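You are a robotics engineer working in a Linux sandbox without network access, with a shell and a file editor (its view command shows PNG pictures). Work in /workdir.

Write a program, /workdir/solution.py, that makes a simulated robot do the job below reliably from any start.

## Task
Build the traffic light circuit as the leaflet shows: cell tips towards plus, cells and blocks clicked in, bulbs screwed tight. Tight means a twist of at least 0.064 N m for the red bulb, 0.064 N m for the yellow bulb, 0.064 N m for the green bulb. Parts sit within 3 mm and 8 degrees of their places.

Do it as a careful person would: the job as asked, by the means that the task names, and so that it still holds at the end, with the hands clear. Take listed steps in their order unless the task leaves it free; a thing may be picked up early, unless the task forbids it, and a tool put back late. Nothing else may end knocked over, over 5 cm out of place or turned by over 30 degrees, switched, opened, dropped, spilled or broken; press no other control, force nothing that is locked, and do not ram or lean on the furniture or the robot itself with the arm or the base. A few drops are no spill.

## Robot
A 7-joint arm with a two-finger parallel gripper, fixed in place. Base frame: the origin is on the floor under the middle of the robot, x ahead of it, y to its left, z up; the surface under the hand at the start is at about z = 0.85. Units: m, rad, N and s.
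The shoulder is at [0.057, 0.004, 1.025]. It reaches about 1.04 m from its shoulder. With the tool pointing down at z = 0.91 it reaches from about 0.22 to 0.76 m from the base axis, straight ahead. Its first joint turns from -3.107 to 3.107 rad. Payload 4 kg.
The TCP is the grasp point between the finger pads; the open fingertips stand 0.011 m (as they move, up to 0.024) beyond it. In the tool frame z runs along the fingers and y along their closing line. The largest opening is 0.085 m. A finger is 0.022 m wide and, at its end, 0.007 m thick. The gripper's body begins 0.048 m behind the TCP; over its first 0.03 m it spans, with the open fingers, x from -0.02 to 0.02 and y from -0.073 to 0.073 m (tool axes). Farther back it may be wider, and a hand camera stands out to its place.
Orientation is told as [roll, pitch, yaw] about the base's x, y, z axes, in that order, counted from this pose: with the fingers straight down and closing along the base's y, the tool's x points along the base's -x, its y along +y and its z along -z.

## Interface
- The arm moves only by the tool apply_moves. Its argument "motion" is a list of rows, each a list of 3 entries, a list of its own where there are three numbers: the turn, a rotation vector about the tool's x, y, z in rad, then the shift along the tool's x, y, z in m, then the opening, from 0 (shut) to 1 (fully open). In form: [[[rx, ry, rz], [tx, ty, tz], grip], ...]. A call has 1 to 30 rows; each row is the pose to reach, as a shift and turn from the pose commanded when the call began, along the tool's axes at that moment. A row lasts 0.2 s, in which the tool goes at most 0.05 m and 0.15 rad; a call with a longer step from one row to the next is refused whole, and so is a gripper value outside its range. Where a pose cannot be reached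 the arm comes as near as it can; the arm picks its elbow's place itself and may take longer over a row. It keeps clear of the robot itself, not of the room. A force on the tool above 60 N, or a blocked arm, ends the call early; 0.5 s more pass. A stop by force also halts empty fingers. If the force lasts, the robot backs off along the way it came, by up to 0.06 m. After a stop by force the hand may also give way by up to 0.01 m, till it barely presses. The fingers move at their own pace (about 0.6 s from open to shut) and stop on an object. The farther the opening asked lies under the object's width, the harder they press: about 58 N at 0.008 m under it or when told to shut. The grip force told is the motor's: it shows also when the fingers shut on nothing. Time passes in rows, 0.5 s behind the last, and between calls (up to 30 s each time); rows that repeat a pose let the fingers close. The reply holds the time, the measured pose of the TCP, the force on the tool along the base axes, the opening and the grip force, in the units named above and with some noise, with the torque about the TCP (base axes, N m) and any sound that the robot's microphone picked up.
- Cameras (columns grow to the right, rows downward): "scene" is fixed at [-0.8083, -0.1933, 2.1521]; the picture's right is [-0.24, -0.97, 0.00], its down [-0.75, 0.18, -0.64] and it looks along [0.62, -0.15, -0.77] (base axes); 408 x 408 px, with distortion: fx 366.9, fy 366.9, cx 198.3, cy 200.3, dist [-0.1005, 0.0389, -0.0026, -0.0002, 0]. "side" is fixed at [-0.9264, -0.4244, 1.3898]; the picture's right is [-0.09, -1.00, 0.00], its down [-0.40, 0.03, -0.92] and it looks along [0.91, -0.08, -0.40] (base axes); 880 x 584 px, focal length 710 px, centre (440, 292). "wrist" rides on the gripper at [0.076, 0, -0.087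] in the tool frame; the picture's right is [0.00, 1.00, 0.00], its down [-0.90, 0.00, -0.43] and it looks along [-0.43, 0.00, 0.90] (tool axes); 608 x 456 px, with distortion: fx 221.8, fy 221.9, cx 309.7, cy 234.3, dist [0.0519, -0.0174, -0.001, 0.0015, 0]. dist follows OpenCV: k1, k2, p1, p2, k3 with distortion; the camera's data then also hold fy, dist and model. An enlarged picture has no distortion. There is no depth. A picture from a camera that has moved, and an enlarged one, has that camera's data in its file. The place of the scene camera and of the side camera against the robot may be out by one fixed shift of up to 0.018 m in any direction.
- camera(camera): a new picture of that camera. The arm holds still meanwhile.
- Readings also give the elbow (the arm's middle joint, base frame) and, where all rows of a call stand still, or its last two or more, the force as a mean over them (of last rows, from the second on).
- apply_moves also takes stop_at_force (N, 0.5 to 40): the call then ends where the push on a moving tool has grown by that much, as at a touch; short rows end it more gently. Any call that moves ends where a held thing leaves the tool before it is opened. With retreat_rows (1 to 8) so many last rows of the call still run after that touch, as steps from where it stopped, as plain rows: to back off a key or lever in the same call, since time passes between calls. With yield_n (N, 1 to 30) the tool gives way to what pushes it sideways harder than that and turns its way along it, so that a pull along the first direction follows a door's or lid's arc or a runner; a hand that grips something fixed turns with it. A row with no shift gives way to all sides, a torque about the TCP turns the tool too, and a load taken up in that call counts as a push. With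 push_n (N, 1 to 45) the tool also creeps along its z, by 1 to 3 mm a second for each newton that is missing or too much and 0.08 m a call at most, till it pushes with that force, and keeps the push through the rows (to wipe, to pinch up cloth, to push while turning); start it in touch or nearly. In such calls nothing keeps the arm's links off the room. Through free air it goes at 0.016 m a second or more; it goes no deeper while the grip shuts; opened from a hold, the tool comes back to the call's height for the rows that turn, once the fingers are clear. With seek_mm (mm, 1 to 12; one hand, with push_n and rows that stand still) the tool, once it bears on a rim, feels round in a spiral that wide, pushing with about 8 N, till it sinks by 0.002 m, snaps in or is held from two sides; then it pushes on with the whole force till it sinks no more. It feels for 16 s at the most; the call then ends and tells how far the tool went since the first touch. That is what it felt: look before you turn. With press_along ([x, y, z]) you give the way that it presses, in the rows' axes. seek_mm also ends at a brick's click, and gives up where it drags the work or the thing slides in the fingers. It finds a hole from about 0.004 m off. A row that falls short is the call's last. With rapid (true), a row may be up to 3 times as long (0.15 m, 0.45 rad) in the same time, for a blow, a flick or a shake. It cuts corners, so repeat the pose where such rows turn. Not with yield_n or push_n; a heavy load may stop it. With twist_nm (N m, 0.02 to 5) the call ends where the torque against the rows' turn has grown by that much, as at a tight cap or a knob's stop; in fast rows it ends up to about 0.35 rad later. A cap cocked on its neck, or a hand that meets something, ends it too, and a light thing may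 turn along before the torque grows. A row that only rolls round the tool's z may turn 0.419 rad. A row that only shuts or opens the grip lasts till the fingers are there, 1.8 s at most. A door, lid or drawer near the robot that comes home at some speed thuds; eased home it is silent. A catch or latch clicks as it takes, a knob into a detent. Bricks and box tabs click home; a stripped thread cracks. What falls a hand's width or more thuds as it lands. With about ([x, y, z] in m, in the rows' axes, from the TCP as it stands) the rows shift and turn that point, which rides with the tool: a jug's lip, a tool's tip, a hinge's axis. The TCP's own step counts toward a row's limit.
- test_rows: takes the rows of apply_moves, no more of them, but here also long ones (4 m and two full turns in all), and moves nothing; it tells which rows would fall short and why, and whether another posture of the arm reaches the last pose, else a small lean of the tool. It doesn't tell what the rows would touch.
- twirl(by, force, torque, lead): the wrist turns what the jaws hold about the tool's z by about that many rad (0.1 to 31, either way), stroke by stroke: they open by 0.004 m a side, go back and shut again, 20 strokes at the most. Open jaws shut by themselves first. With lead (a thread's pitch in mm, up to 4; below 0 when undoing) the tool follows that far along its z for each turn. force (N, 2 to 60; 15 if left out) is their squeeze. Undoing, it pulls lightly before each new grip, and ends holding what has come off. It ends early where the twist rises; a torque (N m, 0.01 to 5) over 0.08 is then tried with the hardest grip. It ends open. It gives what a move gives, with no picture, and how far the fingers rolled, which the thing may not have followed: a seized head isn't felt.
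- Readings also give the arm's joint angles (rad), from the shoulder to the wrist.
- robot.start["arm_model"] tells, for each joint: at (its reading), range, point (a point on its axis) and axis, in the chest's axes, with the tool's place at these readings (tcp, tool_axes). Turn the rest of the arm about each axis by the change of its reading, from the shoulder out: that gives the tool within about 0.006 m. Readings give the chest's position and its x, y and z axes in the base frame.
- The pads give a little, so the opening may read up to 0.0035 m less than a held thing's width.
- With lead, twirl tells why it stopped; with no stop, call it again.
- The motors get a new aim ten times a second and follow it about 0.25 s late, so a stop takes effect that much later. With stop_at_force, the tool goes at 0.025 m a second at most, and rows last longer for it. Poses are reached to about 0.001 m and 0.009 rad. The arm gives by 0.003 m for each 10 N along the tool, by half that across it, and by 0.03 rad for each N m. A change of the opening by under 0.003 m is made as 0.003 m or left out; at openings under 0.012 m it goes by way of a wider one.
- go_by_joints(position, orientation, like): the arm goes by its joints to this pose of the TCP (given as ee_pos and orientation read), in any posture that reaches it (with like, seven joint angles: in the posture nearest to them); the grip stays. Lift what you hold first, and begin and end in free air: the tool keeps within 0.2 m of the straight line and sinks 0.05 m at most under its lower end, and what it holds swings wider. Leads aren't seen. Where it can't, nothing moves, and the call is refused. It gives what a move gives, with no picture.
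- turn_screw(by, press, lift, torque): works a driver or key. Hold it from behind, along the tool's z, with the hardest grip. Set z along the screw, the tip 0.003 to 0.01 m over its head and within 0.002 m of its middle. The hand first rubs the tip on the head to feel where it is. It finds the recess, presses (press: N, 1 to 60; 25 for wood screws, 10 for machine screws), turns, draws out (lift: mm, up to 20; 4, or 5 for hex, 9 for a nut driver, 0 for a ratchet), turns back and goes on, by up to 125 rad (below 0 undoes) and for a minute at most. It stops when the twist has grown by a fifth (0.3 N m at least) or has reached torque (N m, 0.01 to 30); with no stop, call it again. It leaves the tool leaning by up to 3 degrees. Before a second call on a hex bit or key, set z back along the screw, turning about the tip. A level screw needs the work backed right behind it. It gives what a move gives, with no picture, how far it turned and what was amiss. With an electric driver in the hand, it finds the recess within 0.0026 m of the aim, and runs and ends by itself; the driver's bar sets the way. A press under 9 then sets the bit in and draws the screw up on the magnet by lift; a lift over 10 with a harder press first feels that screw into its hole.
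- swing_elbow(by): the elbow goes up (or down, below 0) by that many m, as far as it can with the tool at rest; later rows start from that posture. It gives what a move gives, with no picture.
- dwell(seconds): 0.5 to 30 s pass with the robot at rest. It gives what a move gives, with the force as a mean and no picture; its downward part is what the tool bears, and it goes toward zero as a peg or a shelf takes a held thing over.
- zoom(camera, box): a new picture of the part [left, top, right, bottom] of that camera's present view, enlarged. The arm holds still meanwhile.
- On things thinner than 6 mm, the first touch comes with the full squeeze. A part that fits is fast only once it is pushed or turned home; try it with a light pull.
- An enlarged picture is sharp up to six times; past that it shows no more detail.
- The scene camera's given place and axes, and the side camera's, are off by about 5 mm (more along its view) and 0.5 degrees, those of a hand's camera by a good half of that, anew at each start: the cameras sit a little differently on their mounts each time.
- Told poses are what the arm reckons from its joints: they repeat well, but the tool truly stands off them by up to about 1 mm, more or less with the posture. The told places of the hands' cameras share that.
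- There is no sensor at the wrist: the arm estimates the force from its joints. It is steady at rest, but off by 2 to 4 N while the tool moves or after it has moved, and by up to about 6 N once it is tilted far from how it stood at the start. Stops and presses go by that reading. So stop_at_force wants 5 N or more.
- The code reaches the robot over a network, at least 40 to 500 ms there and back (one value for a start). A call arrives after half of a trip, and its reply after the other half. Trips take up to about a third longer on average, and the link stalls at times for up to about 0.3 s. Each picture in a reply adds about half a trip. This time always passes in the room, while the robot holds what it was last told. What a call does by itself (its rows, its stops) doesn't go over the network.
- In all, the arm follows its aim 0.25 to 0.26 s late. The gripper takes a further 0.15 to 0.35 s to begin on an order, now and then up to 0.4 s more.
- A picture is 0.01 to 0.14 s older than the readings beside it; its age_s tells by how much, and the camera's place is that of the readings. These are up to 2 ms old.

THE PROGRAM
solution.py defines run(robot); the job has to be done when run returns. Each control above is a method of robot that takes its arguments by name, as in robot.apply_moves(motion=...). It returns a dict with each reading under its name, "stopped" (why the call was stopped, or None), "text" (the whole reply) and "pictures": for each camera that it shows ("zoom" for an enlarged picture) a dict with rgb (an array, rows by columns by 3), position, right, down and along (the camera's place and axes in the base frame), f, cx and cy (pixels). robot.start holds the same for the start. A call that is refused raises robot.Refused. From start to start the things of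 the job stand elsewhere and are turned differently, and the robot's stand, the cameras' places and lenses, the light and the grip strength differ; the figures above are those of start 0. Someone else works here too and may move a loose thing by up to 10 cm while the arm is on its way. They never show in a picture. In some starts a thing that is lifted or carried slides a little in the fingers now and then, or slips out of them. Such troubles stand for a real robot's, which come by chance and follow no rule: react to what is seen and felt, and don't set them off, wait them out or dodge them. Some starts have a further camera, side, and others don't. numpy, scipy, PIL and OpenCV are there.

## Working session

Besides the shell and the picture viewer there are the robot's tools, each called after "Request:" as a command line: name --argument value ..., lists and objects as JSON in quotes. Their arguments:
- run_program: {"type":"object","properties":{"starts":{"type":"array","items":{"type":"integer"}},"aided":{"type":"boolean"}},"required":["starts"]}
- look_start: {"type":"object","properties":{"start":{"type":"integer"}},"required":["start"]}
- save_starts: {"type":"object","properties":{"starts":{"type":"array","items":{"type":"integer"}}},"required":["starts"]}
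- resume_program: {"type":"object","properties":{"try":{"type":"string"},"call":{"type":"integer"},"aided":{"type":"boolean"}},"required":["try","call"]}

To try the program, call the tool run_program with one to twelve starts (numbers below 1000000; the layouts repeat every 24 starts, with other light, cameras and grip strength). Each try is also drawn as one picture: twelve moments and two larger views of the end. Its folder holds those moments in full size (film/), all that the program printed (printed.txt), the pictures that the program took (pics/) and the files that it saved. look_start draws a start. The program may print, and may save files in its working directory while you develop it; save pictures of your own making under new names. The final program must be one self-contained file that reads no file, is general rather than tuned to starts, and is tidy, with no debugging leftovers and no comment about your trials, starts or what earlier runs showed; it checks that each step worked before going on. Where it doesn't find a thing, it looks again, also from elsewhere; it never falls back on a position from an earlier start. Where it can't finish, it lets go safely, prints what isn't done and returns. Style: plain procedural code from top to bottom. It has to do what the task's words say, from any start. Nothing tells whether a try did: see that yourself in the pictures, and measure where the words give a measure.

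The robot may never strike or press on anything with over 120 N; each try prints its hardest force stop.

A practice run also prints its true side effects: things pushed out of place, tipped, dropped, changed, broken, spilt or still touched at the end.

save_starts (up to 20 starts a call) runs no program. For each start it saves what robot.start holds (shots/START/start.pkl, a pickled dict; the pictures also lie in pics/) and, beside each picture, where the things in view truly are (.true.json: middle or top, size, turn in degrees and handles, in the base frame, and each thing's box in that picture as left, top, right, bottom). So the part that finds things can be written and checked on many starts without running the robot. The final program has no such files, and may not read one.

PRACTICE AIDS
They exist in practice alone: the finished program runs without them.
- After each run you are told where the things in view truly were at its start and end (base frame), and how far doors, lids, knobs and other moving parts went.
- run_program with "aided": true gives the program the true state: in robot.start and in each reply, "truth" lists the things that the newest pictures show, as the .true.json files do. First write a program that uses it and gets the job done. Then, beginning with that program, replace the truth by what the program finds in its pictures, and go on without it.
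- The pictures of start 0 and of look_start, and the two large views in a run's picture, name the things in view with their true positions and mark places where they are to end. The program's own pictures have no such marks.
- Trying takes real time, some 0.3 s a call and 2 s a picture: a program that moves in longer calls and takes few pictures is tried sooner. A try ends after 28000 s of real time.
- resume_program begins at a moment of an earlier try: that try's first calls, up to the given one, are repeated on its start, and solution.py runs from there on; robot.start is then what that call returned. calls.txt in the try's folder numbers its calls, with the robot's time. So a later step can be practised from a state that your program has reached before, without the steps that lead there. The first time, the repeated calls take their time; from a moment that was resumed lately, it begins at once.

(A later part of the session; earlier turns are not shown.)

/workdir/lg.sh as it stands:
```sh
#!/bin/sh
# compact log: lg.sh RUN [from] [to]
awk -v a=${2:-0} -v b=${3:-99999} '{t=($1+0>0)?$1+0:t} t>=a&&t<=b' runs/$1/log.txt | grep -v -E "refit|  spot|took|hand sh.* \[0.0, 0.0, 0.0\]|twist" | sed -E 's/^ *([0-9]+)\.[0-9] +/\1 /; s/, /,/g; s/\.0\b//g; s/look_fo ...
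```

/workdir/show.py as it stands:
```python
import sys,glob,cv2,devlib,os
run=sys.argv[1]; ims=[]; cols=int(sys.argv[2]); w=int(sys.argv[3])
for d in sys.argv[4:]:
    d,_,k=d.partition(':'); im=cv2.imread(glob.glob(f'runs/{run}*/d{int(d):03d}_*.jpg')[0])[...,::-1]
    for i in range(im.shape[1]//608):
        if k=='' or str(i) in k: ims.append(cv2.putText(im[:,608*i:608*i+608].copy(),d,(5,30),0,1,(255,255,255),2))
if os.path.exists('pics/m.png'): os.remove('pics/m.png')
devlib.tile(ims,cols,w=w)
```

Request:
run_program --starts '[45,46,47,27,49,50]' --aided true

```text
start 45: the program ran to its end; ended at 1448 s after 803 calls; force stops 0; side effects: none; picture: runs/029_start45/film.png
truly, at the start (base frame, m): circuit board middle [0.452, -0.116, 0.871], turned -87.0 degrees; round cell middle [0.416, -0.344, 0.881], turned 9.0 degrees; round cell middle [0.516, -0.493, 0.881], turned -56.0 degrees; fuse block middle [0.425, -0.47, 0.875], turned -90.0 degrees; red bulb holder middle [0.383, 0.34, 0.865], turned 92.0 degrees; yellow bulb holder middle [0.615, 0.098, 0.865], turned -8.0 degrees; green bulb holder middle [0.535, 0.27, 0.879], turned -90.0 degrees; red bulb middle [0.54, -0.39, 0.877], turned -90.0 degrees; yellow bulb middle [0.344, -0.452, 0.864], turned 97.0 degrees; green bulb middle [0.615, -0.46, 0.864], turned 64.0 degrees; red button block middle [0.425, 0.11, 0.876], turned -90.0 degrees; yellow button block middle [0.614, 0.192, 0.865], turned 25.0 degrees; green button block middle [0.511, 0.038, 0.862], turned 0.0 degrees; bulb board middle [0.48, -0.39, 0.862], turned -90.0 degrees
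truly, at the end (base frame, m): circuit board middle [0.452, -0.116, 0.871], turned -88.0 degrees; round cell middle [0.522, -0.142, 0.887], turned -87.0 degrees; round cell middle [0.519, -0.084, 0.888], turned -88.0 degrees; fuse block middle [0.454, -0.211, 0.878], turned -88.0 degrees; red bulb holder middle [0.447, -0.031, 0.882], turned -88.0 degrees; yellow bulb holder middle [0.45, -0.091, 0.882], turned -88.0 degrees; green bulb holder middle [0.452, -0.151, 0.882], turned -88.0 degrees; red bulb middle [0.448, -0.031, 0.915], turned 180.0 degrees; yellow bulb middle [0.449, -0.091, 0.915], turned 106.0 degrees; green bulb middle [0.452, -0.151, 0.915], turned -38.0 degrees; red button block middle [0.391, -0.034, 0.88], turned -88.0 degrees; yellow button block middle [0.393, -0.094, 0.88], turned -87.0 degrees; green button block middle [0.396, -0.154, 0.88], turned 92.0 degrees; board marker middle [0.635, -0.03, 0.859], turned 94.0 degrees; big barcoded slide box middle [0.72, -0.21, 0.877], turned -86.0 degrees; bulb board middle [0.48, -0.39, 0.862], turned -90.0 degrees
The circuit is built.

start 46: the program ran to its end; ended at 1481 s after 739 calls; force stops 0; side effects: none; picture: runs/029_start46/film.png
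truly, at the start (base frame, m): circuit board middle [0.48, -0.1, 0.871], turned -90.0 degrees; round cell middle [0.394, -0.272, 0.881], turned -113.0 degrees; round cell middle [0.456, -0.398, 0.881], turned 107.0 degrees; fuse block middle [0.411, -0.477, 0.875], turned -92.0 degrees; red bulb holder middle [0.602, 0.308, 0.862], turned 55.0 degrees; yellow bulb holder middle [0.602, 0.071, 0.862], turned -151.0 degrees; green bulb holder middle [0.657, 0.153, 0.862], turned 54.0 degrees; red bulb middle [0.529, -0.401, 0.877], turned -92.0 degrees; yellow bulb middle [0.621, -0.415, 0.864], turned -95.0 degrees; green bulb middle [0.526, -0.48, 0.877], turned -92.0 degrees; red button block middle [0.347, 0.123, 0.865], turned -148.0 degrees; yellow button block middle [0.395, 0.271, 0.876], turned -78.0 degrees; green button block middle [0.412, 0.193, 0.876], turned -78.0 degrees; plug block board middle [0.466, 0.204, 0.859], turned -78.0 degrees; board marker middle [0.635, -0.03, 0.859], turned 94.0 degrees
truly, at the end (base frame, m): circuit board middle [0.48, -0.1, 0.871], turned -90.0 degrees; round cell middle [0.548, -0.071, 0.887], turned -90.0 degrees; round cell middle [0.548, -0.129, 0.887], turned -90.0 degrees; fuse block middle [0.478, -0.195, 0.878], turned -90.0 degrees; red bulb holder middle [0.479, -0.015, 0.882], turned 90.0 degrees; yellow bulb holder middle [0.479, -0.075, 0.882], turned -90.0 degrees; green bulb holder middle [0.479, -0.135, 0.882], turned 90.0 degrees; red bulb middle [0.478, -0.015, 0.915], turned -159.0 degrees; yellow bulb middle [0.478, -0.075, 0.915], turned 2.0 degrees; green bulb middle [0.478, -0.135, 0.915], turned 69.0 degrees; red button block middle [0.422, -0.015, 0.88], turned -90.0 degrees; yellow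 button block middle [0.422, -0.075, 0.88], turned -90.0 degrees; green button block middle [0.422, -0.135, 0.88], turned -91.0 degrees
The circuit is built.

start 47: the program ran to its end; ended at 1353 s after 796 calls; force stops 0; side effects: none; picture: runs/029_start47/film.png
truly, at the start (base frame, m): circuit board middle [0.304, -0.304, 0.871], turned -135.0 degrees; round cell middle [0.094, -0.443, 0.881], turned 131.0 degrees; round cell middle [0.137, -0.26, 0.863], turned -20.0 degrees; fuse block middle [0.004, -0.527, 0.875], turned -135.0 degrees; red bulb holder middle [0.475, -0.276, 0.866], turned -134.0 degrees; yellow bulb holder middle [0.375, -0.175, 0.866], turned 47.0 degrees; green bulb holder middle [0.607, 0.044, 0.862], turned 73.0 degrees; red bulb middle [-0.089, -0.523, 0.864], turned 175.0 degrees; yellow bulb middle [0.233, -0.438, 0.864], turned -77.0 degrees; green bulb middle [0.085, -0.608, 0.877], turned -135.0 degrees; red button block middle [0.43, 0.009, 0.865], turned 125.0 degrees; yellow button block middle [0.646, -0.195, 0.862], turned 178.0 degrees; green button block middle [0.47, -0.06, 0.876], turned -135.0 degrees; board marker middle [0.463, -0.364, 0.859], turned 49.0 degrees; plug block board middle [0.509, -0.099, 0.859], turned -135.0 degrees; big barcoded slide box middle [0.396, -0.552, 0.877], turned -131.0 degrees
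truly, at the end (base frame, m): circuit board middle [0.304, -0.304, 0.871], turned -135.0 degrees; round cell middle [0.332, -0.373, 0.887], turned -135.0 degrees; round cell middle [0.373, -0.332, 0.887], turned -135.0 degrees; fuse block middle [0.235, -0.37, 0.878], turned -135.0 degrees; red bulb holder middle [0.363, -0.243, 0.883], turned 45.0 degrees; yellow bulb holder middle [0.321, -0.285, 0.882], turned -135.0 degrees; green bulb holder middle [0.278, -0.328, 0.883], turned -135.0 degrees; red bulb middle [0.362, -0.242, 0.915], turned -56.0 degrees; yellow bulb middle [0.321, -0.285, 0.915], turned 89.0 degrees; green bulb middle [0.279, -0.328, 0.916], turned -101.0 degrees; red button block middle [0.323, -0.203, 0.88], turned -135.0 degrees; yellow button block middle [0.281, -0.245, 0.88], turned -135.0 degrees; green button block middle [0.238, -0.288, 0.88], turned 45.0 degrees; bulb board middle [0.099, -0.509, 0.862], turned -135.0 degrees
red holder: it has slid far in the fingers
yellow bulb: the fingers did not close on it
yellow bulb: the fingers did not close on it
The circuit is built.

start 27: the program ran to its end; ended at 1585 s after 929 calls; force stops 0; side effects: none; picture: runs/029_start27/film.png
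truly, at the start (base frame, m): circuit board middle [0.43, -0.05, 0.871], turned -90.0 degrees; round cell middle [0.429, -0.334, 0.881], turned 149.0 degrees; round cell middle [0.43, -0.255, 0.881], turned -4.0 degrees; fuse block middle [0.431, -0.499, 0.862], turned -90.0 degrees; red bulb holder middle [0.652, 0.091, 0.862], turned 38.0 degrees; yellow bulb holder middle [0.561, 0.141, 0.866], turned 1.0 degrees; green bulb holder middle [0.3, 0.317, 0.866], turned -180.0 degrees; red bulb middle [0.293, -0.376, 0.864], turned 122.0 degrees; yellow bulb middle [0.56, -0.236, 0.862], turned -77.0 degrees; green bulb middle [0.432, -0.193, 0.864], turned -9.0 degrees; red button block middle [0.403, 0.096, 0.865], turned -84.0 degrees; yellow button block middle [0.636, 0.22, 0.862], turned -12.0 degrees; green button block middle [0.375, 0.24, 0.876], turned -90.0 degrees; plug block board middle [0.43, 0.24, 0.859], turned -90.0 degrees; board marker middle [0.585, 0.02, 0.859], turned 94.0 degrees
truly, at the end (base frame, m): circuit board middle [0.43, -0.05, 0.871], turned -90.0 degrees; round cell middle [0.498, -0.021, 0.887], turned -90.0 degrees; round cell middle [0.498, -0.079, 0.887], turned -90.0 degrees; fuse block middle [0.428, -0.145, 0.878], turned 90.0 degrees; red bulb holder middle [0.428, 0.035, 0.883], turned -90.0 degrees; yellow bulb holder middle [0.428, -0.025, 0.882], turned -90.0 degrees; green bulb holder middle [0.428, -0.085, 0.882], turned -90.0 degrees; red bulb middle [0.428, 0.035, 0.916], turned -159.0 degrees; yellow bulb middle [0.428, -0.025, 0.915], turned 26.0 degrees; green bulb middle [0.428, -0.085, 0.915], turned 87.0 degrees; red button block middle [0.372, 0.035, 0.88], turned -90.0 degrees; yellow button block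 middle [0.372, -0.025, 0.88], turned -90.0 degrees; green button block middle [0.372, -0.085, 0.88], turned 90.0 degrees; board marker middle [0.585, 0.02, 0.859], turned 94.0 degrees; big barcoded slide box middle [0.67, -0.16, 0.877], turned -86.0 degrees; bulb board middle [0.43, -0.338, 0.862], turned -90.0 degrees
green holder: it does not go onto its place on the circuit board
red bulb: it does not go onto its place on the tray
red bulb: it does not go onto its place on the tray
The circuit is built.

start 49: the program ran to its end; ended at 1342 s after 849 calls; force stops 0; side effects: none; picture: runs/029_start49/film.png
truly, at the start (base frame, m): circuit board middle [0.375, -0.375, 0.871], turned -135.0 degrees; round cell middle [0.143, -0.6, 0.881], turned -51.0 degrees; round cell middle [0.249, -0.451, 0.863], turned -43.0 degrees; fuse block middle [0.063, -0.597, 0.875], turned -133.0 degrees; red bulb holder middle [0.61, -0.216, 0.879], turned -147.0 degrees; yellow bulb holder middle [0.543, -0.26, 0.879], turned -147.0 degrees; green bulb holder middle [0.705, -0.039, 0.862], turned 113.0 degrees; red bulb middle [0.202, -0.617, 0.877], turned -133.0 degrees; yellow bulb middle [0.253, -0.71, 0.864], turned 154.0 degrees; green bulb middle [0.147, -0.676, 0.877], turned -133.0 degrees; red button block middle [0.483, -0.167, 0.876], turned -147.0 degrees; yellow button block middle [0.617, -0.08, 0.876], turned -147.0 degrees; green button block middle [0.541, -0.013, 0.862], turned -40.0 degrees; bulb board middle [0.158, -0.576, 0.862], turned -133.0 degrees
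truly, at the end (base frame, m): circuit board middle [0.375, -0.375, 0.871], turned -135.0 degrees; round cell middle [0.443, -0.403, 0.887], turned -135.0 degrees; round cell middle [0.402, -0.444, 0.887], turned -135.0 degrees; fuse block middle [0.306, -0.441, 0.878], turned 45.0 degrees; red bulb holder middle [0.434, -0.314, 0.882], turned -135.0 degrees; yellow bulb holder middle [0.391, -0.356, 0.882], turned -135.0 degrees; green bulb holder middle [0.349, -0.399, 0.882], turned -135.0 degrees; red bulb middle [0.434, -0.314, 0.915], turned 130.0 degrees; yellow bulb middle [0.391, -0.356, 0.915], turned -52.0 degrees; green bulb middle [0.349, -0.399, 0.915], turned 112.0 degrees; red button block middle [0.394, -0.274, 0.88], turned -135.0 degrees; yellow button block middle [0.351, -0.316, 0.88], turned 45.0 degrees; green button block middle [0.309, -0.359, 0.88], turned 45.0 degrees; bulb board middle [0.158, -0.576, 0.862], turned -133.0 degrees; board marker middle [0.534, -0.435, 0.859], turned 49.0 degrees; big barcoded slide box middle [0.467, -0.622, 0.877], turned -131.0 degrees
blue fuse block: it is not where it was looked for
green holder: it no longer lies as it did
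green holder: it is not where it was looked for
The circuit is built.

start 50: the program ran to its end; ended at 1158 s after 651 calls; force stops 0; side effects: none; picture: runs/029_start50/film.png
truly, at the start (base frame, m): circuit board middle [0.315, -0.329, 0.871], turned -136.0 degrees; round cell middle [0.047, -0.506, 0.881], turned -178.0 degrees; round cell middle [0.138, -0.556, 0.881], turned 146.0 degrees; fuse block middle [0.041, -0.58, 0.875], turned -132.0 degrees; red bulb holder middle [0.619, -0.167, 0.879], turned -130.0 degrees; yellow bulb holder middle [0.568, -0.229, 0.879], turned -130.0 degrees; green bulb holder middle [0.67, -0.106, 0.879], turned -130.0 degrees; red bulb middle [0.18, -0.597, 0.877], turned -132.0 degrees; yellow bulb middle [0.234, -0.537, 0.877], turned -132.0 degrees; green bulb middle [0.127, -0.657, 0.877], turned -132.0 degrees; red button block middle [0.418, -0.214, 0.862], turned -150.0 degrees; yellow button block middle [0.51, 0.022, 0.862], turned 100.0 degrees; green button block middle [0.535, -0.097, 0.876], turned -130.0 degrees; plug block board middle [0.577, -0.132, 0.859], turned -130.0 degrees; board marker middle [0.499, -0.4, 0.859], turned 49.0 degrees
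truly, at the end (base frame, m): circuit board middle [0.315, -0.329, 0.871], turned -136.0 degrees; round cell middle [0.383, -0.358, 0.887], turned -136.0 degrees; round cell middle [0.341, -0.398, 0.887], turned -136.0 degrees; fuse block middle [0.245, -0.393, 0.878], turned 44.0 degrees; red bulb holder middle [0.375, -0.269, 0.882], turned -136.0 degrees; yellow bulb holder middle [0.332, -0.311, 0.882], turned -136.0 degrees; green bulb holder middle [0.288, -0.352, 0.882], turned -136.0 degrees; red bulb middle [0.375, -0.269, 0.915], turned 37.0 degrees; yellow bulb middle [0.332, -0.311, 0.915], turned -90.0 degrees; green bulb middle [0.288, -0.352, 0.915], turned 138.0 degrees; red button block middle [0.336, -0.228, 0.88], turned -136.0 degrees; yellow button block middle [0.293, -0.27, 0.88], turned -136.0 degrees; green button block middle [0.249, -0.311, 0.88], turned -136.0 degrees; bulb board middle [0.136, -0.557, 0.862], turned -132.0 degrees; board marker middle [0.499, -0.4, 0.859], turned 49.0 degrees; big barcoded slide box middle [0.431, -0.587, 0.877], turned -131.0 degrees
red button block: it is not where it was looked for
The circuit is built.
```

```bash
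cd /workdir; ./lg.sh 029_start27 | grep -B9 -A7 "does not go" | cut -c1-125
```

```text
598 hand sh0.69 [0.2,1.8,-0.5] [0,-0.6,0.1] err[0,-1,-1] tt106 d052
614 touch left 0.9 [-3,0,2] 
626 LF green holder True sh0.79 v1051 tilt0 r0.53 [0.6,-2,-1.9] err[1,-1,0] tt0 d054
626 grip 0 w24 -0/0 m5 > fit
635 reached sh0.97 [-0.1,0.6,-0.1] d055
636 hand sh0.81 [-0.9,-0.4,0.3] [-0,-0.4,0] err[1,-1,0] tt0 d056
645 touch left 14.8 [-1,2,2] 
651 pressed False sank 5.2 max 23 now 8
667 SOUGHT left 9.9 [0.1,-0.6,0.3] 
green holder: it does not go onto its place on the circuit board
671 hand sh0.80 [-0.1,0,4.4] [0,0.6,-0] err[1,-1,0] tt2 d058
674 touch left 10.8 [-2,-1,3] 
680 pressed False sank 5.4 max 23 now 8
686 pressed True sank 5.3 max 36 now 8
688 seated green holder True fast c0.89 dz0.2 err[0,-1,0] tt0 d059
696 LF red bulb True sh0.77 v1042 tilt93 r0.44 [-0.3,-0.2,0.6] err[0,-1,0] tt96 d060
696 grip 6.1 w13 +3/0 m4 > lay
707 reached sh0.89 [-0.4,1.6,0.3] d061
708 hand sh0.32 [0.2,-0.2,0.2] [-0,-0.1,0] err[1,-2,0] tt96 d062
717 touch left -5.9 [-3,1,7] NOTHING FELT 
red bulb: it does not go onto its place on the tray
728 touch left -6.1 [-1,1,6] NOTHING FELT 
red bulb: it does not go onto its place on the tray
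738 touch left -6.2 [-1,1,2] 
750 LF red bulb True sh0.91 v1171 tilt73 r0.52 [1.1,-1.8,6.7] err[0,-1,0] tt73 d066
750 grip 2 w27 +58/0 m5 > fit
763 reached sh0.82 [-0.1,0,-0.7] d067
764 hand sh0.51 [0.7,0.3,0.1] [0,0.2,-0] err[0,0,0] tt73 d068
774 hand sh0.71 [0.7,-0.2,0.3] [-0,0.1,0] err[-1,-1,0] tt5 d069
778 touch left 1.4 [-2,-1,2] 
```

```bash
cd /workdir; ./lg.sh 029_start47 | grep -B5 -A9 -E "slid far|did not close" | cut -c1-125
```

```text
257 LF red holder True sh0.80 v1653 tilt52 r0.50 [3.8,-9.7,-7.2] err[1,1,0] tt52 d017
257 grip 1.4 w40 +45/1 m4 > fit
275 reached sh1.00 [-0.3,-1,-0.4] d018
276 hand sh0.59 [-0.5,0.2,0.3] [-0.1,0,0] err[1,1,0] tt52 d019
287 hand sh0.82 [-8.9,-0.1,7.9] [0,11.7,-0] err[1,2,-2] tt11 d020
red holder: it has slid far in the fingers
294 touch left 8.5 [2,-1,3] 
302 pressed True sank 9.8 max 26 now 9
304 seated red holder True fast c0.90 dz-0.8 err[-1,1,0] tt1 d022
315 LF yellow holder True sh0.90 v1828 tilt51 r0.36 [-0,-0,0.1] err[1,0,0] tt51 d023
315 grip 2.2 w40 -21/0 m5 > stand
331 reached sh0.95 [-0.5,-1.3,0.4] d024
332 hand sh0.54 [0.8,-0.7,0.6] [0,0.1,-0] err[0,1,-1] tt51 d025
345 touch left -0.5 [3,-2,2] 
356 LF yellow holder True sh0.82 v1314 tilt1 r0.37 [-0.1,0.4,0] err[1,0,0] tt0 d027
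--
594 seated red bulb True c0.95 dz4.1 err[0,2,-5] tt1 d053
676 seated red bulb True fast c0.90 dz-0.3 err[1,0,0] tt1 d054
689 LF yellow bulb True sh0.71 v1255 tilt95 r0.47 [4,-1.1,-9.3] err[0,0,0] tt96 d055
689 grip 8.6 w13 -10/10 m4 > lay
704 reached sh0.89 [-0.5,-0.4,-0.5] d056
yellow bulb: the fingers did not close on it
717 LF yellow bulb True sh0.68 v1232 tilt94 r0.48 [3.4,-4.6,0.7] err[1,0,1] tt96 d057
717 grip 11 w45 +17/17 m3 > lay
728 reached sh0.98 [-0.1,-0.2,-0.9] d058
yellow bulb: the fingers did not close on it
748 LF yellow bulb True sh0.60 v1051 tilt73 r0.47 [-6.5,3.9,0.4] err[0,1,1] tt73 d059
748 grip 11.9 w44 +0/0 m3 > OBLIQUE
758 reached sh0.78 [-0.7,0,0.4] d060
759 hand sh0.51 [1.3,-0.2,1.2] [0,-0.1,-0] err[-1,0,0] tt73 d061
766 hand sh0.82 [-0.5,0.2,0] [-0,-0.1,0] err[0,0,0] tt74 d062
770 touch left 0.3 [2,-0,2] 
781 LF yellow bulb True sh0.69 v1249 tilt73 r0.51 [0.1,0.8,-1.3] err[0,1,-1] tt73 d063
781 grip 2.2 w27 -20/0 m5 > stand
801 reached sh0.87 [-0.2,-0.9,0] d064
```

```bash
cd /workdir; python3 show.py 029_start47 3 1500 055:0 056 057:0 058 059:0 060; grep -n -i -E "apply_moves" runs/029_start47/calls.txt | awk '{print}' | sed -n 1,2p; awk '$0 ~ /70[0-9]\.|72[89]\.|73[0-2]\./' runs/029_start47/calls.txt | cut -c1-200 | head -20
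```

```text
1:1 1.0 s apply_moves
3:3 9.3 s apply_moves
442 701.9 s apply_moves
443 702.0 s zoom
444 704.8 s apply_moves
445 706.0 s apply_moves
446 707.1 s apply_moves
447 708.3 s apply_moves
459 728.5 s apply_moves
460 729.9 s apply_moves
461 731.2 s apply_moves
462 732.5 s apply_moves
```

View /workdir/pics/m.png

```text
read_image /workdir/pics/m.png failed: ret.returncode=1, ret.stderr=b'convert: the picture is 4500x2240 pixels; each side may be at most 4096\n'
```

```bash
cd /workdir; python3 show.py 029_start47 3 500 055:0 056 057:0 058 059:0 060
```

```text
(no output)
```

View /workdir/pics/m.png

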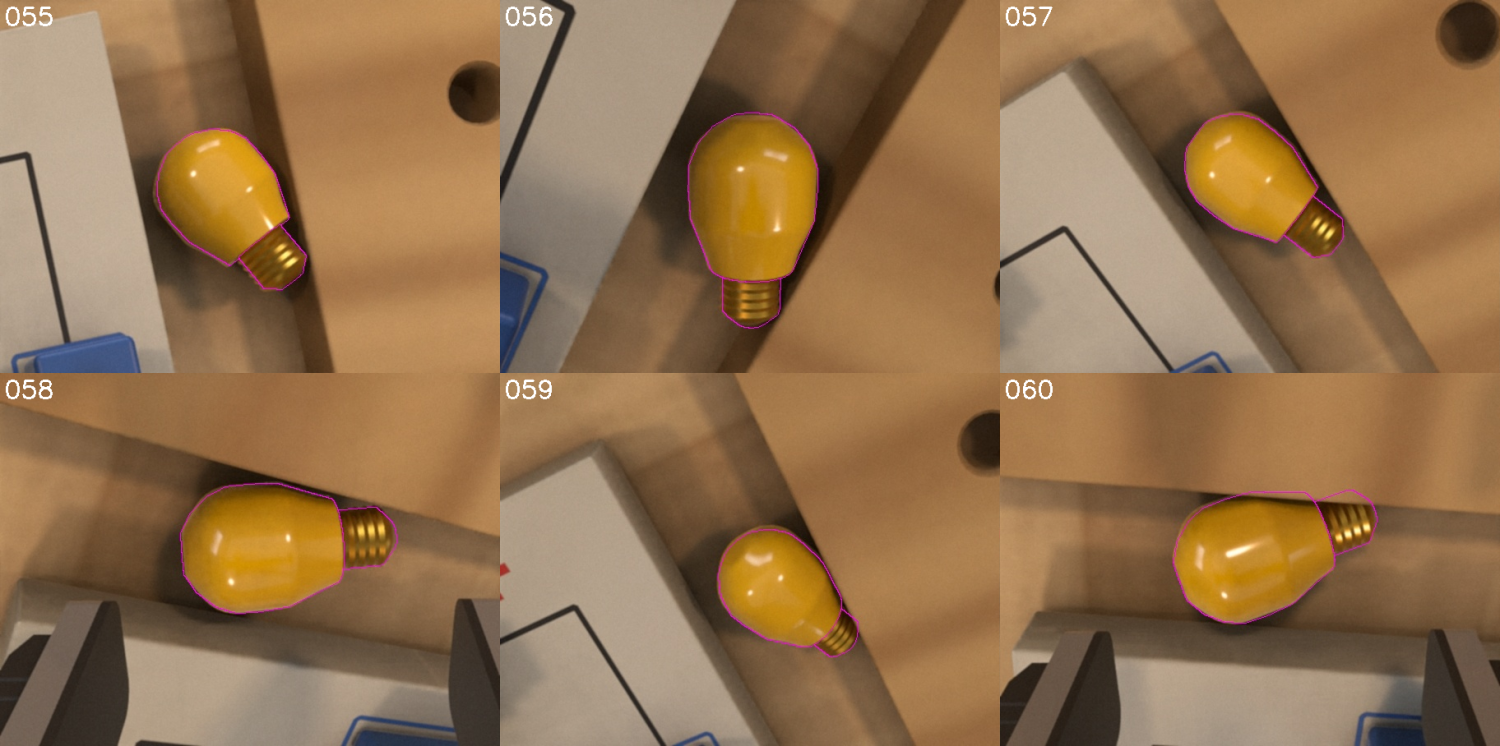

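```bash
cd /workdir; cat src/35_colours.py src/40_boards.py src/45_trays.py
```

```text
# ---------------------------------------------------------------- colours

def ramp(values, zero, one):
    return np.clip((values - zero) / (one - zero), 0, 1)


def colours_of(rgb, balance, on_board):
    """For each colour's name, how much each pixel has it, from 0 to 1; glossy parts look paler on the white board."""
    smooth = cv2.GaussianBlur(rgb.astype(np.float32), (0, 0), 0.8) * balance
    hue, strength, light = cv2.split(cv2.cvtColor(smooth, cv2.COLOR_RGB2HSV))
    strength = strength * light / (light + 4)

    def tint(low, high, soft):
        return ramp(np.abs((hue - (low + high) / 2 + 180) % 360 - 180), (high - low) / 2 + soft, (high - low) / 2)

    level = light / np.clip(np.percentile(light[::8, ::8], 75), 120, 190)
    grey = ramp(strength, 0.26, 0.16)
    vivid = strength * (1 + 0.55 * on_board)
    gold = tint(36, 54, 4) * ramp(vivid + (hue - 40) / 50, 0.56, 0.68)
    return {"red": tint(-12, 8, 8) * ramp(vivid, 0.4, 0.54) * ramp(light, 40, 65),
            "yellow": gold * ramp(light, 40, 70),
            "green": tint(100, 158, 15) * ramp(strength, 0.15, 0.3),
            "teal": tint(180, 206, 8) * ramp(strength, 0.15, 0.28),
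            "blue": tint(215, 235, 8) * ramp(strength, 0.3, 0.45),
            "black": ramp(level, 0.64, 0.52) * ramp(strength + 0.5 * np.minimum(level, 0.42), 0.42, 0.33),
            "white": grey * ramp(level, 0.5, 0.7),
            "metal": grey,
            "bore": 1 - grey,
            "dim": ramp(level + 0.5 * strength, 0.72, 0.55),
            "table": tint(29.5, 41, 3) * ramp(strength - 0.1 * level, 0.1, 0.16) * ramp(strength, 0.54, 0.46),
            "wood": tint(27, 39, 5) * ramp(strength, 0.14, 0.22) * ramp(light, 25, 45) * (1 - gold)}


def white_balance(views, board):
    points = plane_points(board.pose, (0.11, 0.09), 3 * MM)
    white = np.nanmedian([from_above(view, points) for view in views], axis=(0, 1, 2))
    return (white.mean() / white).astype(np.float32)


# ---------------------------------------------------------------- fitting

def nudged(pose, change, axes=ORIGIN[1]):
    """The pose shifted by change[:3] and turned about its own origin by change[3:], along these axes."""
    return pose[0] + axes @ change[:3], turn(axes @ change[3:]) @ pose[1]


def misses(pose, marks):
    """How far the model's points lie from where they were seen, across their edges."""
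    found = []
    for mark in marks:
        pixels, depths = project(mark.view, place(pose, mark.points))
        found.append(((pixels - mark.pixels) * mark.normals).sum(-1) * depths / mark.view.focal[0])
    return np.concatenate(found)


def solve(residuals, spread, slack):
    """The change that makes the residuals small; spread tells how far each entry may be off."""
    spread, change = np.asarray(spread, float), np.zeros(len(spread))
    for _ in range(4):
        now = residuals(change * spread)
        slopes = np.stack([residuals((change + 1e-3 * step) * spread) - now for step in np.eye(len(spread))], 1) * 1e3
        weighed = slopes.T / (slack ** 2 + now ** 2) / 4
        change -= np.linalg.solve(weighed @ slopes + np.eye(len(spread)), weighed @ now + change)
    return change * spread


def peaks(response):
    """Place (in samples from the middle) and height of the highest value in each row."""
    best = np.clip(response.argmax(1), 1, response.shape[1] - 2)
    left, top, right = (response[np.arange(len(best)), best + k] for k in (-1, 0, 1))
    fine = np.clip((right - left) / np.maximum(2 * (2 * top - left - right), 1e-9), -1, 1)
    return best + fine - (response.shape[1] - 1) / 2, top


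def dots_along(segments, step=3 * MM):
    """Points on segments (x, y, x, y in mm), and the direction across each."""
    points, across = [], []
    for a, b in np.reshape(segments, (-1, 2, 2)) * MM:
        way = unit(b - a)
        for run in np.arange(step, length(b - a) - step + 1e-6, step):
            points.append([*(a + run * way), 0.0])
            across.append([way[1], -way[0], 0.0])
    return np.array(points), np.array(across)


def outline(x, y, half_x, half_y):
    corners = [(x + a * half_x, y + b * half_y) for a, b in ((-1, -1), (1, -1), (1, 1), (-1, 1))]
    return [corners[k - 1] + corners[k] for k in range(4)]


def flat_marks(view, pose, points, across, found, looked):
    """Marks for points of a flat model that were seen shifted across by found, of so many looked for."""
    spots = place(pose, points + across * found[:, None])
    pixels, _ = project(view, spots)
    along = unit(project(view, spots + np.cross(Z, across) @ pose[1].T * MM)[0] - pixels)
    return Record(view=view, points=points, pixels=pixels, normals=along[:, ::-1] * [1, -1], looked=looked)


def tally(pose, marks):
    """How many marks match the pose, and how many were looked for."""
    return (np.abs(misses(pose, marks)) < 0.6 * MM).sum(), sum(mark.looked for mark in marks)


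def fit_flat(base, views, reaches):
    """Slides and turns the board or a tray onto its marks; also gives their tally."""
    pose = base.pose
    for reach in reaches:
        marks = [marker(view, base, pose, reach) for view in views for marker in base.markers]
        spread = reach, reach, 0, 0, 0, 10 * reach
        pose = nudged(pose, solve(lambda change: misses(nudged(pose, change), marks), spread, reach / 4))
    return (pose, *tally(pose, marks))


# ---------------------------------------------------------------- circuit board

TABLE, TRAY_TOP, BOARD_TOP = 0.850, 0.868, 0.871
BOARD_HALF, TRAY_HALF = np.array([120, 100]) * MM, np.array([130, 115]) * MM
COLUMNS = {"red": -85, "yellow": -25, "green": 35, "blue": 95}
HOLDER_ROW, BUTTON_ROW, CELL_ROW = -2, -58, 68
BLOCK_PLACES = [(x, HOLDER_ROW) for x in COLUMNS.values()] + [(x, BUTTON_ROW) for x in (-85, -25, 35)]
WIRES = [(-108, 68, -66, 68), (66, 68, 95, 68), (-108, 34, -108, 68), (-108, 34, 35, 34), (-85, -88, 95, -88),
         (95, 20, 95, 68), (95, -88, 95, -24)]
WIRES += [(x, a, x, b) for x in (-85, -25, 35) for a, b in ((20, 34), (-36, -24), (-88, -80))]
PRINT = WIRES + [side for x, y in BLOCK_PLACES for side in outline(x, y - 0.1, 13.95, 21.8)]
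CRADLE = [((-58, 51, 0), (58, 85, 3))] + [((x - 3, 57, 0), (x + 3, 79, 22)) for x in (-57.5, 0, 57.5)]
CRADLE += [((x - 3, y - 2, 0), (x + 3, y + 2, 20)) for x in (-47, -10, 10, 47) for y in (52.5, 83.5)]


def board_template(step):
    """The board's look from above, on a square grid, and the mask of the board in it."""
    fine = np.zeros((321, 321), np.float32)
    cv2.rectangle(fine, (160 - 116, 160 - 96), (160 + 116, 160 + 96), 1.0, -1)
    cv2.rectangle(fine, (160 - 60, 160 + 51), (160 + 60, 160 + 85), 0.0, -1)
    for line in np.array(WIRES) + 160:
        cv2.line(fine, tuple(line[:2]), tuple(line[2:]), 0.0, 2)
    for (x, y), side in product(BLOCK_PLACES, (-9, 9)):
        cv2.circle(fine, (160 + x, 160 + y + side), 4, 0.3, -1)
    size = 2 * round(0.16 / step) + 1
    return cv2.resize(fine, (size, size), interpolation=cv2.INTER_AREA)


def best_match(pairs, yaws):
    """Score, offset in cells from the middle, and yaw at which the templates fit their pictures best."""
    best = -np.inf, None, None
    for yaw in yaws:
        scores = 0
        for picture, template in pairs:
            spin = cv2.getRotationMatrix2D(((len(template) - 1) / 2,) * 2, -yaw / DEG, 1)
            turned = cv2.warpAffine(template, spin, template.shape)
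            scores = scores + cv2.filter2D(picture, -1, turned, borderType=cv2.BORDER_CONSTANT)
        _, score, _, cell = cv2.minMaxLoc(scores)
        if score > best[0]:
            best = score, np.array(cell) - (np.array(scores.shape[::-1]) - 1) / 2, yaw
    return best


def spot_board(job, views, yaws):
    """The circuit board at its rough pose in far pictures."""
    step, origin = 4 * MM, job.arm.foot + Z * BOARD_TOP
    points = plane_points((origin, np.eye(3)), (0.9, 0.9), step)
    rgb = middle_of([from_above(view, points) for view in views])
    pale = np.clip(rgb[..., 2] / np.maximum(rgb[..., 0], 60), 0, 0.9) * np.clip(rgb[..., 2] / 120, 0, 1)
    template = board_template(step)
    template -= cv2.GaussianBlur(template, (0, 0), 3)
    template /= np.maximum(template, 0).sum()
    _, cell, yaw = best_match([(np.nan_to_num(pale, nan=0.3), template)], yaws)
    boxes = [((*-BOARD_HALF, -0.02), (*BOARD_HALF, 0)), *np.array(CRADLE) * MM]
    return Record(pose=level_pose(*(origin[:2] + cell * step), BOARD_TOP, yaw), half=BOARD_HALF, boxes=boxes,
                  markers=[print_marks], name="circuit board")


def middle_of(layers):
    """The median over layers that leaves NaN out."""
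    ranked = np.sort(layers, axis=0)
    count = np.isfinite(ranked).sum(0, keepdims=True)
    return np.take_along_axis(ranked, np.maximum(count - 1, 0) // 2, 0)[0]


def print_marks(view, board, pose, reach):
    """Where the board's printed lines are seen, within reach of where the pose has them."""
    points, across = dots_along(PRINT)
    step, side = 0.25 * MM, 10
    offsets = np.arange(-round(reach / step) - side, round(reach / step) + side + 1) * step
    rgb = from_above(view, place(pose, points[:, None] + across[:, None] * offsets[:, None]))
    light = ndimage.gaussian_filter1d(rgb[..., 2], 2, axis=1)
    left, middle, right = light[:, :-2 * side], light[:, side:-side], light[:, 2 * side:]
    even = np.abs(left - right) < 0.25 * np.maximum(left, right)
    found, depth = peaks(np.where(even, 1 - 2 * middle / (left + right + 20), 0))
    shown = np.isfinite(light).all(1)
    good = shown & (depth > 0.25)
    white = np.percentile(np.r_[light[shown].ravel(), 0], 85)
    shown &= good | (np.minimum(left, right)[:, len(offsets) // 2 - side] > 0.7 * white)
    return flat_marks(view, pose, points[good], across[good], found[good] * step, shown.sum())


def calibrate(job, views):
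    """Finds the board's pose together with the error of the wrist camera's told place; tells the share matched."""
    board = job.board
    for reach in (8 * MM, 5 * MM, 3 * MM, 2 * MM):
        marks = [print_marks(view, board, board.pose, reach) for view in views]
        before = job.mount_error

        def residuals(change):
            job.mount_error = nudged(before, change[6:])
            for view in views:
                view.pose = chain(view.told, job.mount_error)
            return misses(nudged(board.pose, change[:6]), marks)

        change = solve(residuals, [0.01, 0.01, 0, 0, 0, 0.05] + [0.004] * 3 + [0.01] * 3, reach / 6)
        residuals(change)
        board.pose = nudged(board.pose, change[:6])
    matched, looked = tally(board.pose, marks)
    return matched / max(looked, 200)


# ---------------------------------------------------------------- trays

TRAY_RIM = outline(0, 0, *TRAY_HALF / MM)
PLUG_TRAY = Record(blocks=grid([-80, 0, 80], [-55, 55], [0]) * MM, bulbs=[], nubs=[], turns=180)
BULB_TRAY = Record(blocks=grid([80], [-55], [0]) * MM, bulbs=grid([-80, 0, 80], [60], [0]) * MM,
                   nubs=grid([-105, -65, -25, 15], [-70, -40], [0]) * MM, turns=360)


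def holes_of(plan):
    """Middles and radii of a tray's holes."""
    pins = [spot + Y * side * 9.5 * MM for spot in plan.blocks for side in (-1, 1)]
    return [*pins, *plan.bulbs], [3 * MM] * len(pins) + [7.5 * MM] * len(plan.bulbs)


def rim_marks(view, tray, pose, reach):
    """Where the tray's upper edges are seen."""
    points, across = dots_along(TRAY_RIM, 5 * MM)
    step = 0.4 * MM
    offsets = np.arange(-round(reach / step) - 1, round(reach / step) + 2) * step
    rgb = from_above(view, place(pose, points[:, None] + across[:, None] * offsets[:, None]))
    rgb = np.log(ndimage.gaussian_filter1d(rgb, 1.5, axis=1) + 25)
    found, strength = peaks(np.nan_to_num(length(rgb[:, 2:] - rgb[:, :-2])))
    shown = np.isfinite(rgb).all((1, 2))
    good = shown & (strength > 0.025)
    return flat_marks(view, pose, points[good], across[good], found[good] * step, shown.sum())


def covers(pose, half, points):
    return (np.abs((points - pose[0]) @ pose[1][:, :2]) < half).all(-1)


def spot_trays(job, views):
    """The two trays, found by their rims, their wood and their holes; none if one is not found."""
    step, origin = 2.5 * MM, job.board.pose[0] * [1, 1, 0] + Z * TRAY_TOP
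    points = plane_points((origin, np.eye(3)), (0.55, 0.55), step)
    tones = [np.log(from_above(view, points, cv2.GaussianBlur(view.rgb, (0, 0), 0.8)) + 25) for view in views]
    edges = middle_of([length(length(np.stack(np.gradient(tone, axis=(0, 1)), -1))) for tone in tones])
    edges = ramp(np.nan_to_num(edges), 0.03, 0.12)
    wood = np.nan_to_num(middle_of([from_above(view, points, colour_map(job, view, "wood")) for view in views]), nan=0.7)
    dips = np.nan_to_num(middle_of([cv2.GaussianBlur(tone[..., 0], (0, 0), 3) - tone[..., 0] for tone in tones]))
    spots = np.maximum(ramp(dips, 0.04, 0.16), 0.7 - 0.7 * wood)
    wood[covers(job.board.pose, BOARD_HALF, points)] = -5
    cells = plane_points(ORIGIN, (0.18, 0.18), step)
    face = (np.abs(cells[..., :2]) < TRAY_HALF).all(-1).astype(np.float32)
    rim = length(np.stack(np.gradient(face), -1))
    trays = []
    for plan in (BULB_TRAY, PLUG_TRAY):
        holes = sum(length(cells - spot) < 2 * MM for spot in [*holes_of(plan)[0], *plan.nubs]).astype(np.float32)
        pairs = [(edges, rim / rim.sum()), (wood, 2 * face / face.sum()), (spots, holes / holes.sum())]
        score, cell, yaw = best_match(pairs, np.arange(0, plan.turns, 2) * DEG)
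        if score < 2.3:
            return []
        boxes = [((*-TRAY_HALF, -0.018), (*TRAY_HALF, 0))] + [(nub - 3 * MM, nub + (3 * MM, 3 * MM, 6 * MM)) for nub in plan.nubs]
        tray = Record(pose=level_pose(*(origin[:2] + cell * step), TRAY_TOP, yaw), half=TRAY_HALF, boxes=boxes,
                      markers=[rim_marks, hole_marks], name="tray", plan=plan)
        tray.pose = fit_flat(tray, views, (4 * MM, 3 * MM, 2 * MM))[0]
        trays.append(tray)
        wood[covers(tray.pose, TRAY_HALF, points)] = -5
    return trays


def hole_marks(view, tray, pose, reach):
    """Where the tray's open holes are seen; each counts as many marks."""
    points, across, found, step = [], [], [], 0.25 * MM
    for middle, radius in zip(*holes_of(tray.plan)):
        cells = plane_points(ORIGIN, (radius + 2.5 * MM,) * 2, step)
        disc = np.where(length(cells) < radius, 0, 1).astype(np.float32)
        patch = from_above(view, plane_points((place(pose, middle), pose[1]), (radius + 2.5 * MM + reach,) * 2, step))[..., 0]
        if np.isfinite(patch).all():
            _, score, _, cell = cv2.minMaxLoc(cv2.matchTemplate(np.minimum(patch, 0.8 * np.median(patch)), disc, cv2.TM_CCOEFF_NORMED))
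            if score > 0.75:
                points += [middle, middle] * 10
                across += [X, Y] * 10
                found += list((np.array(cell) - (len(patch) - len(disc)) / 2) * step) * 10
    return flat_marks(view, pose, np.reshape(points, (-1, 3)), np.reshape(across, (-1, 3)), np.array(found), len(found))
```

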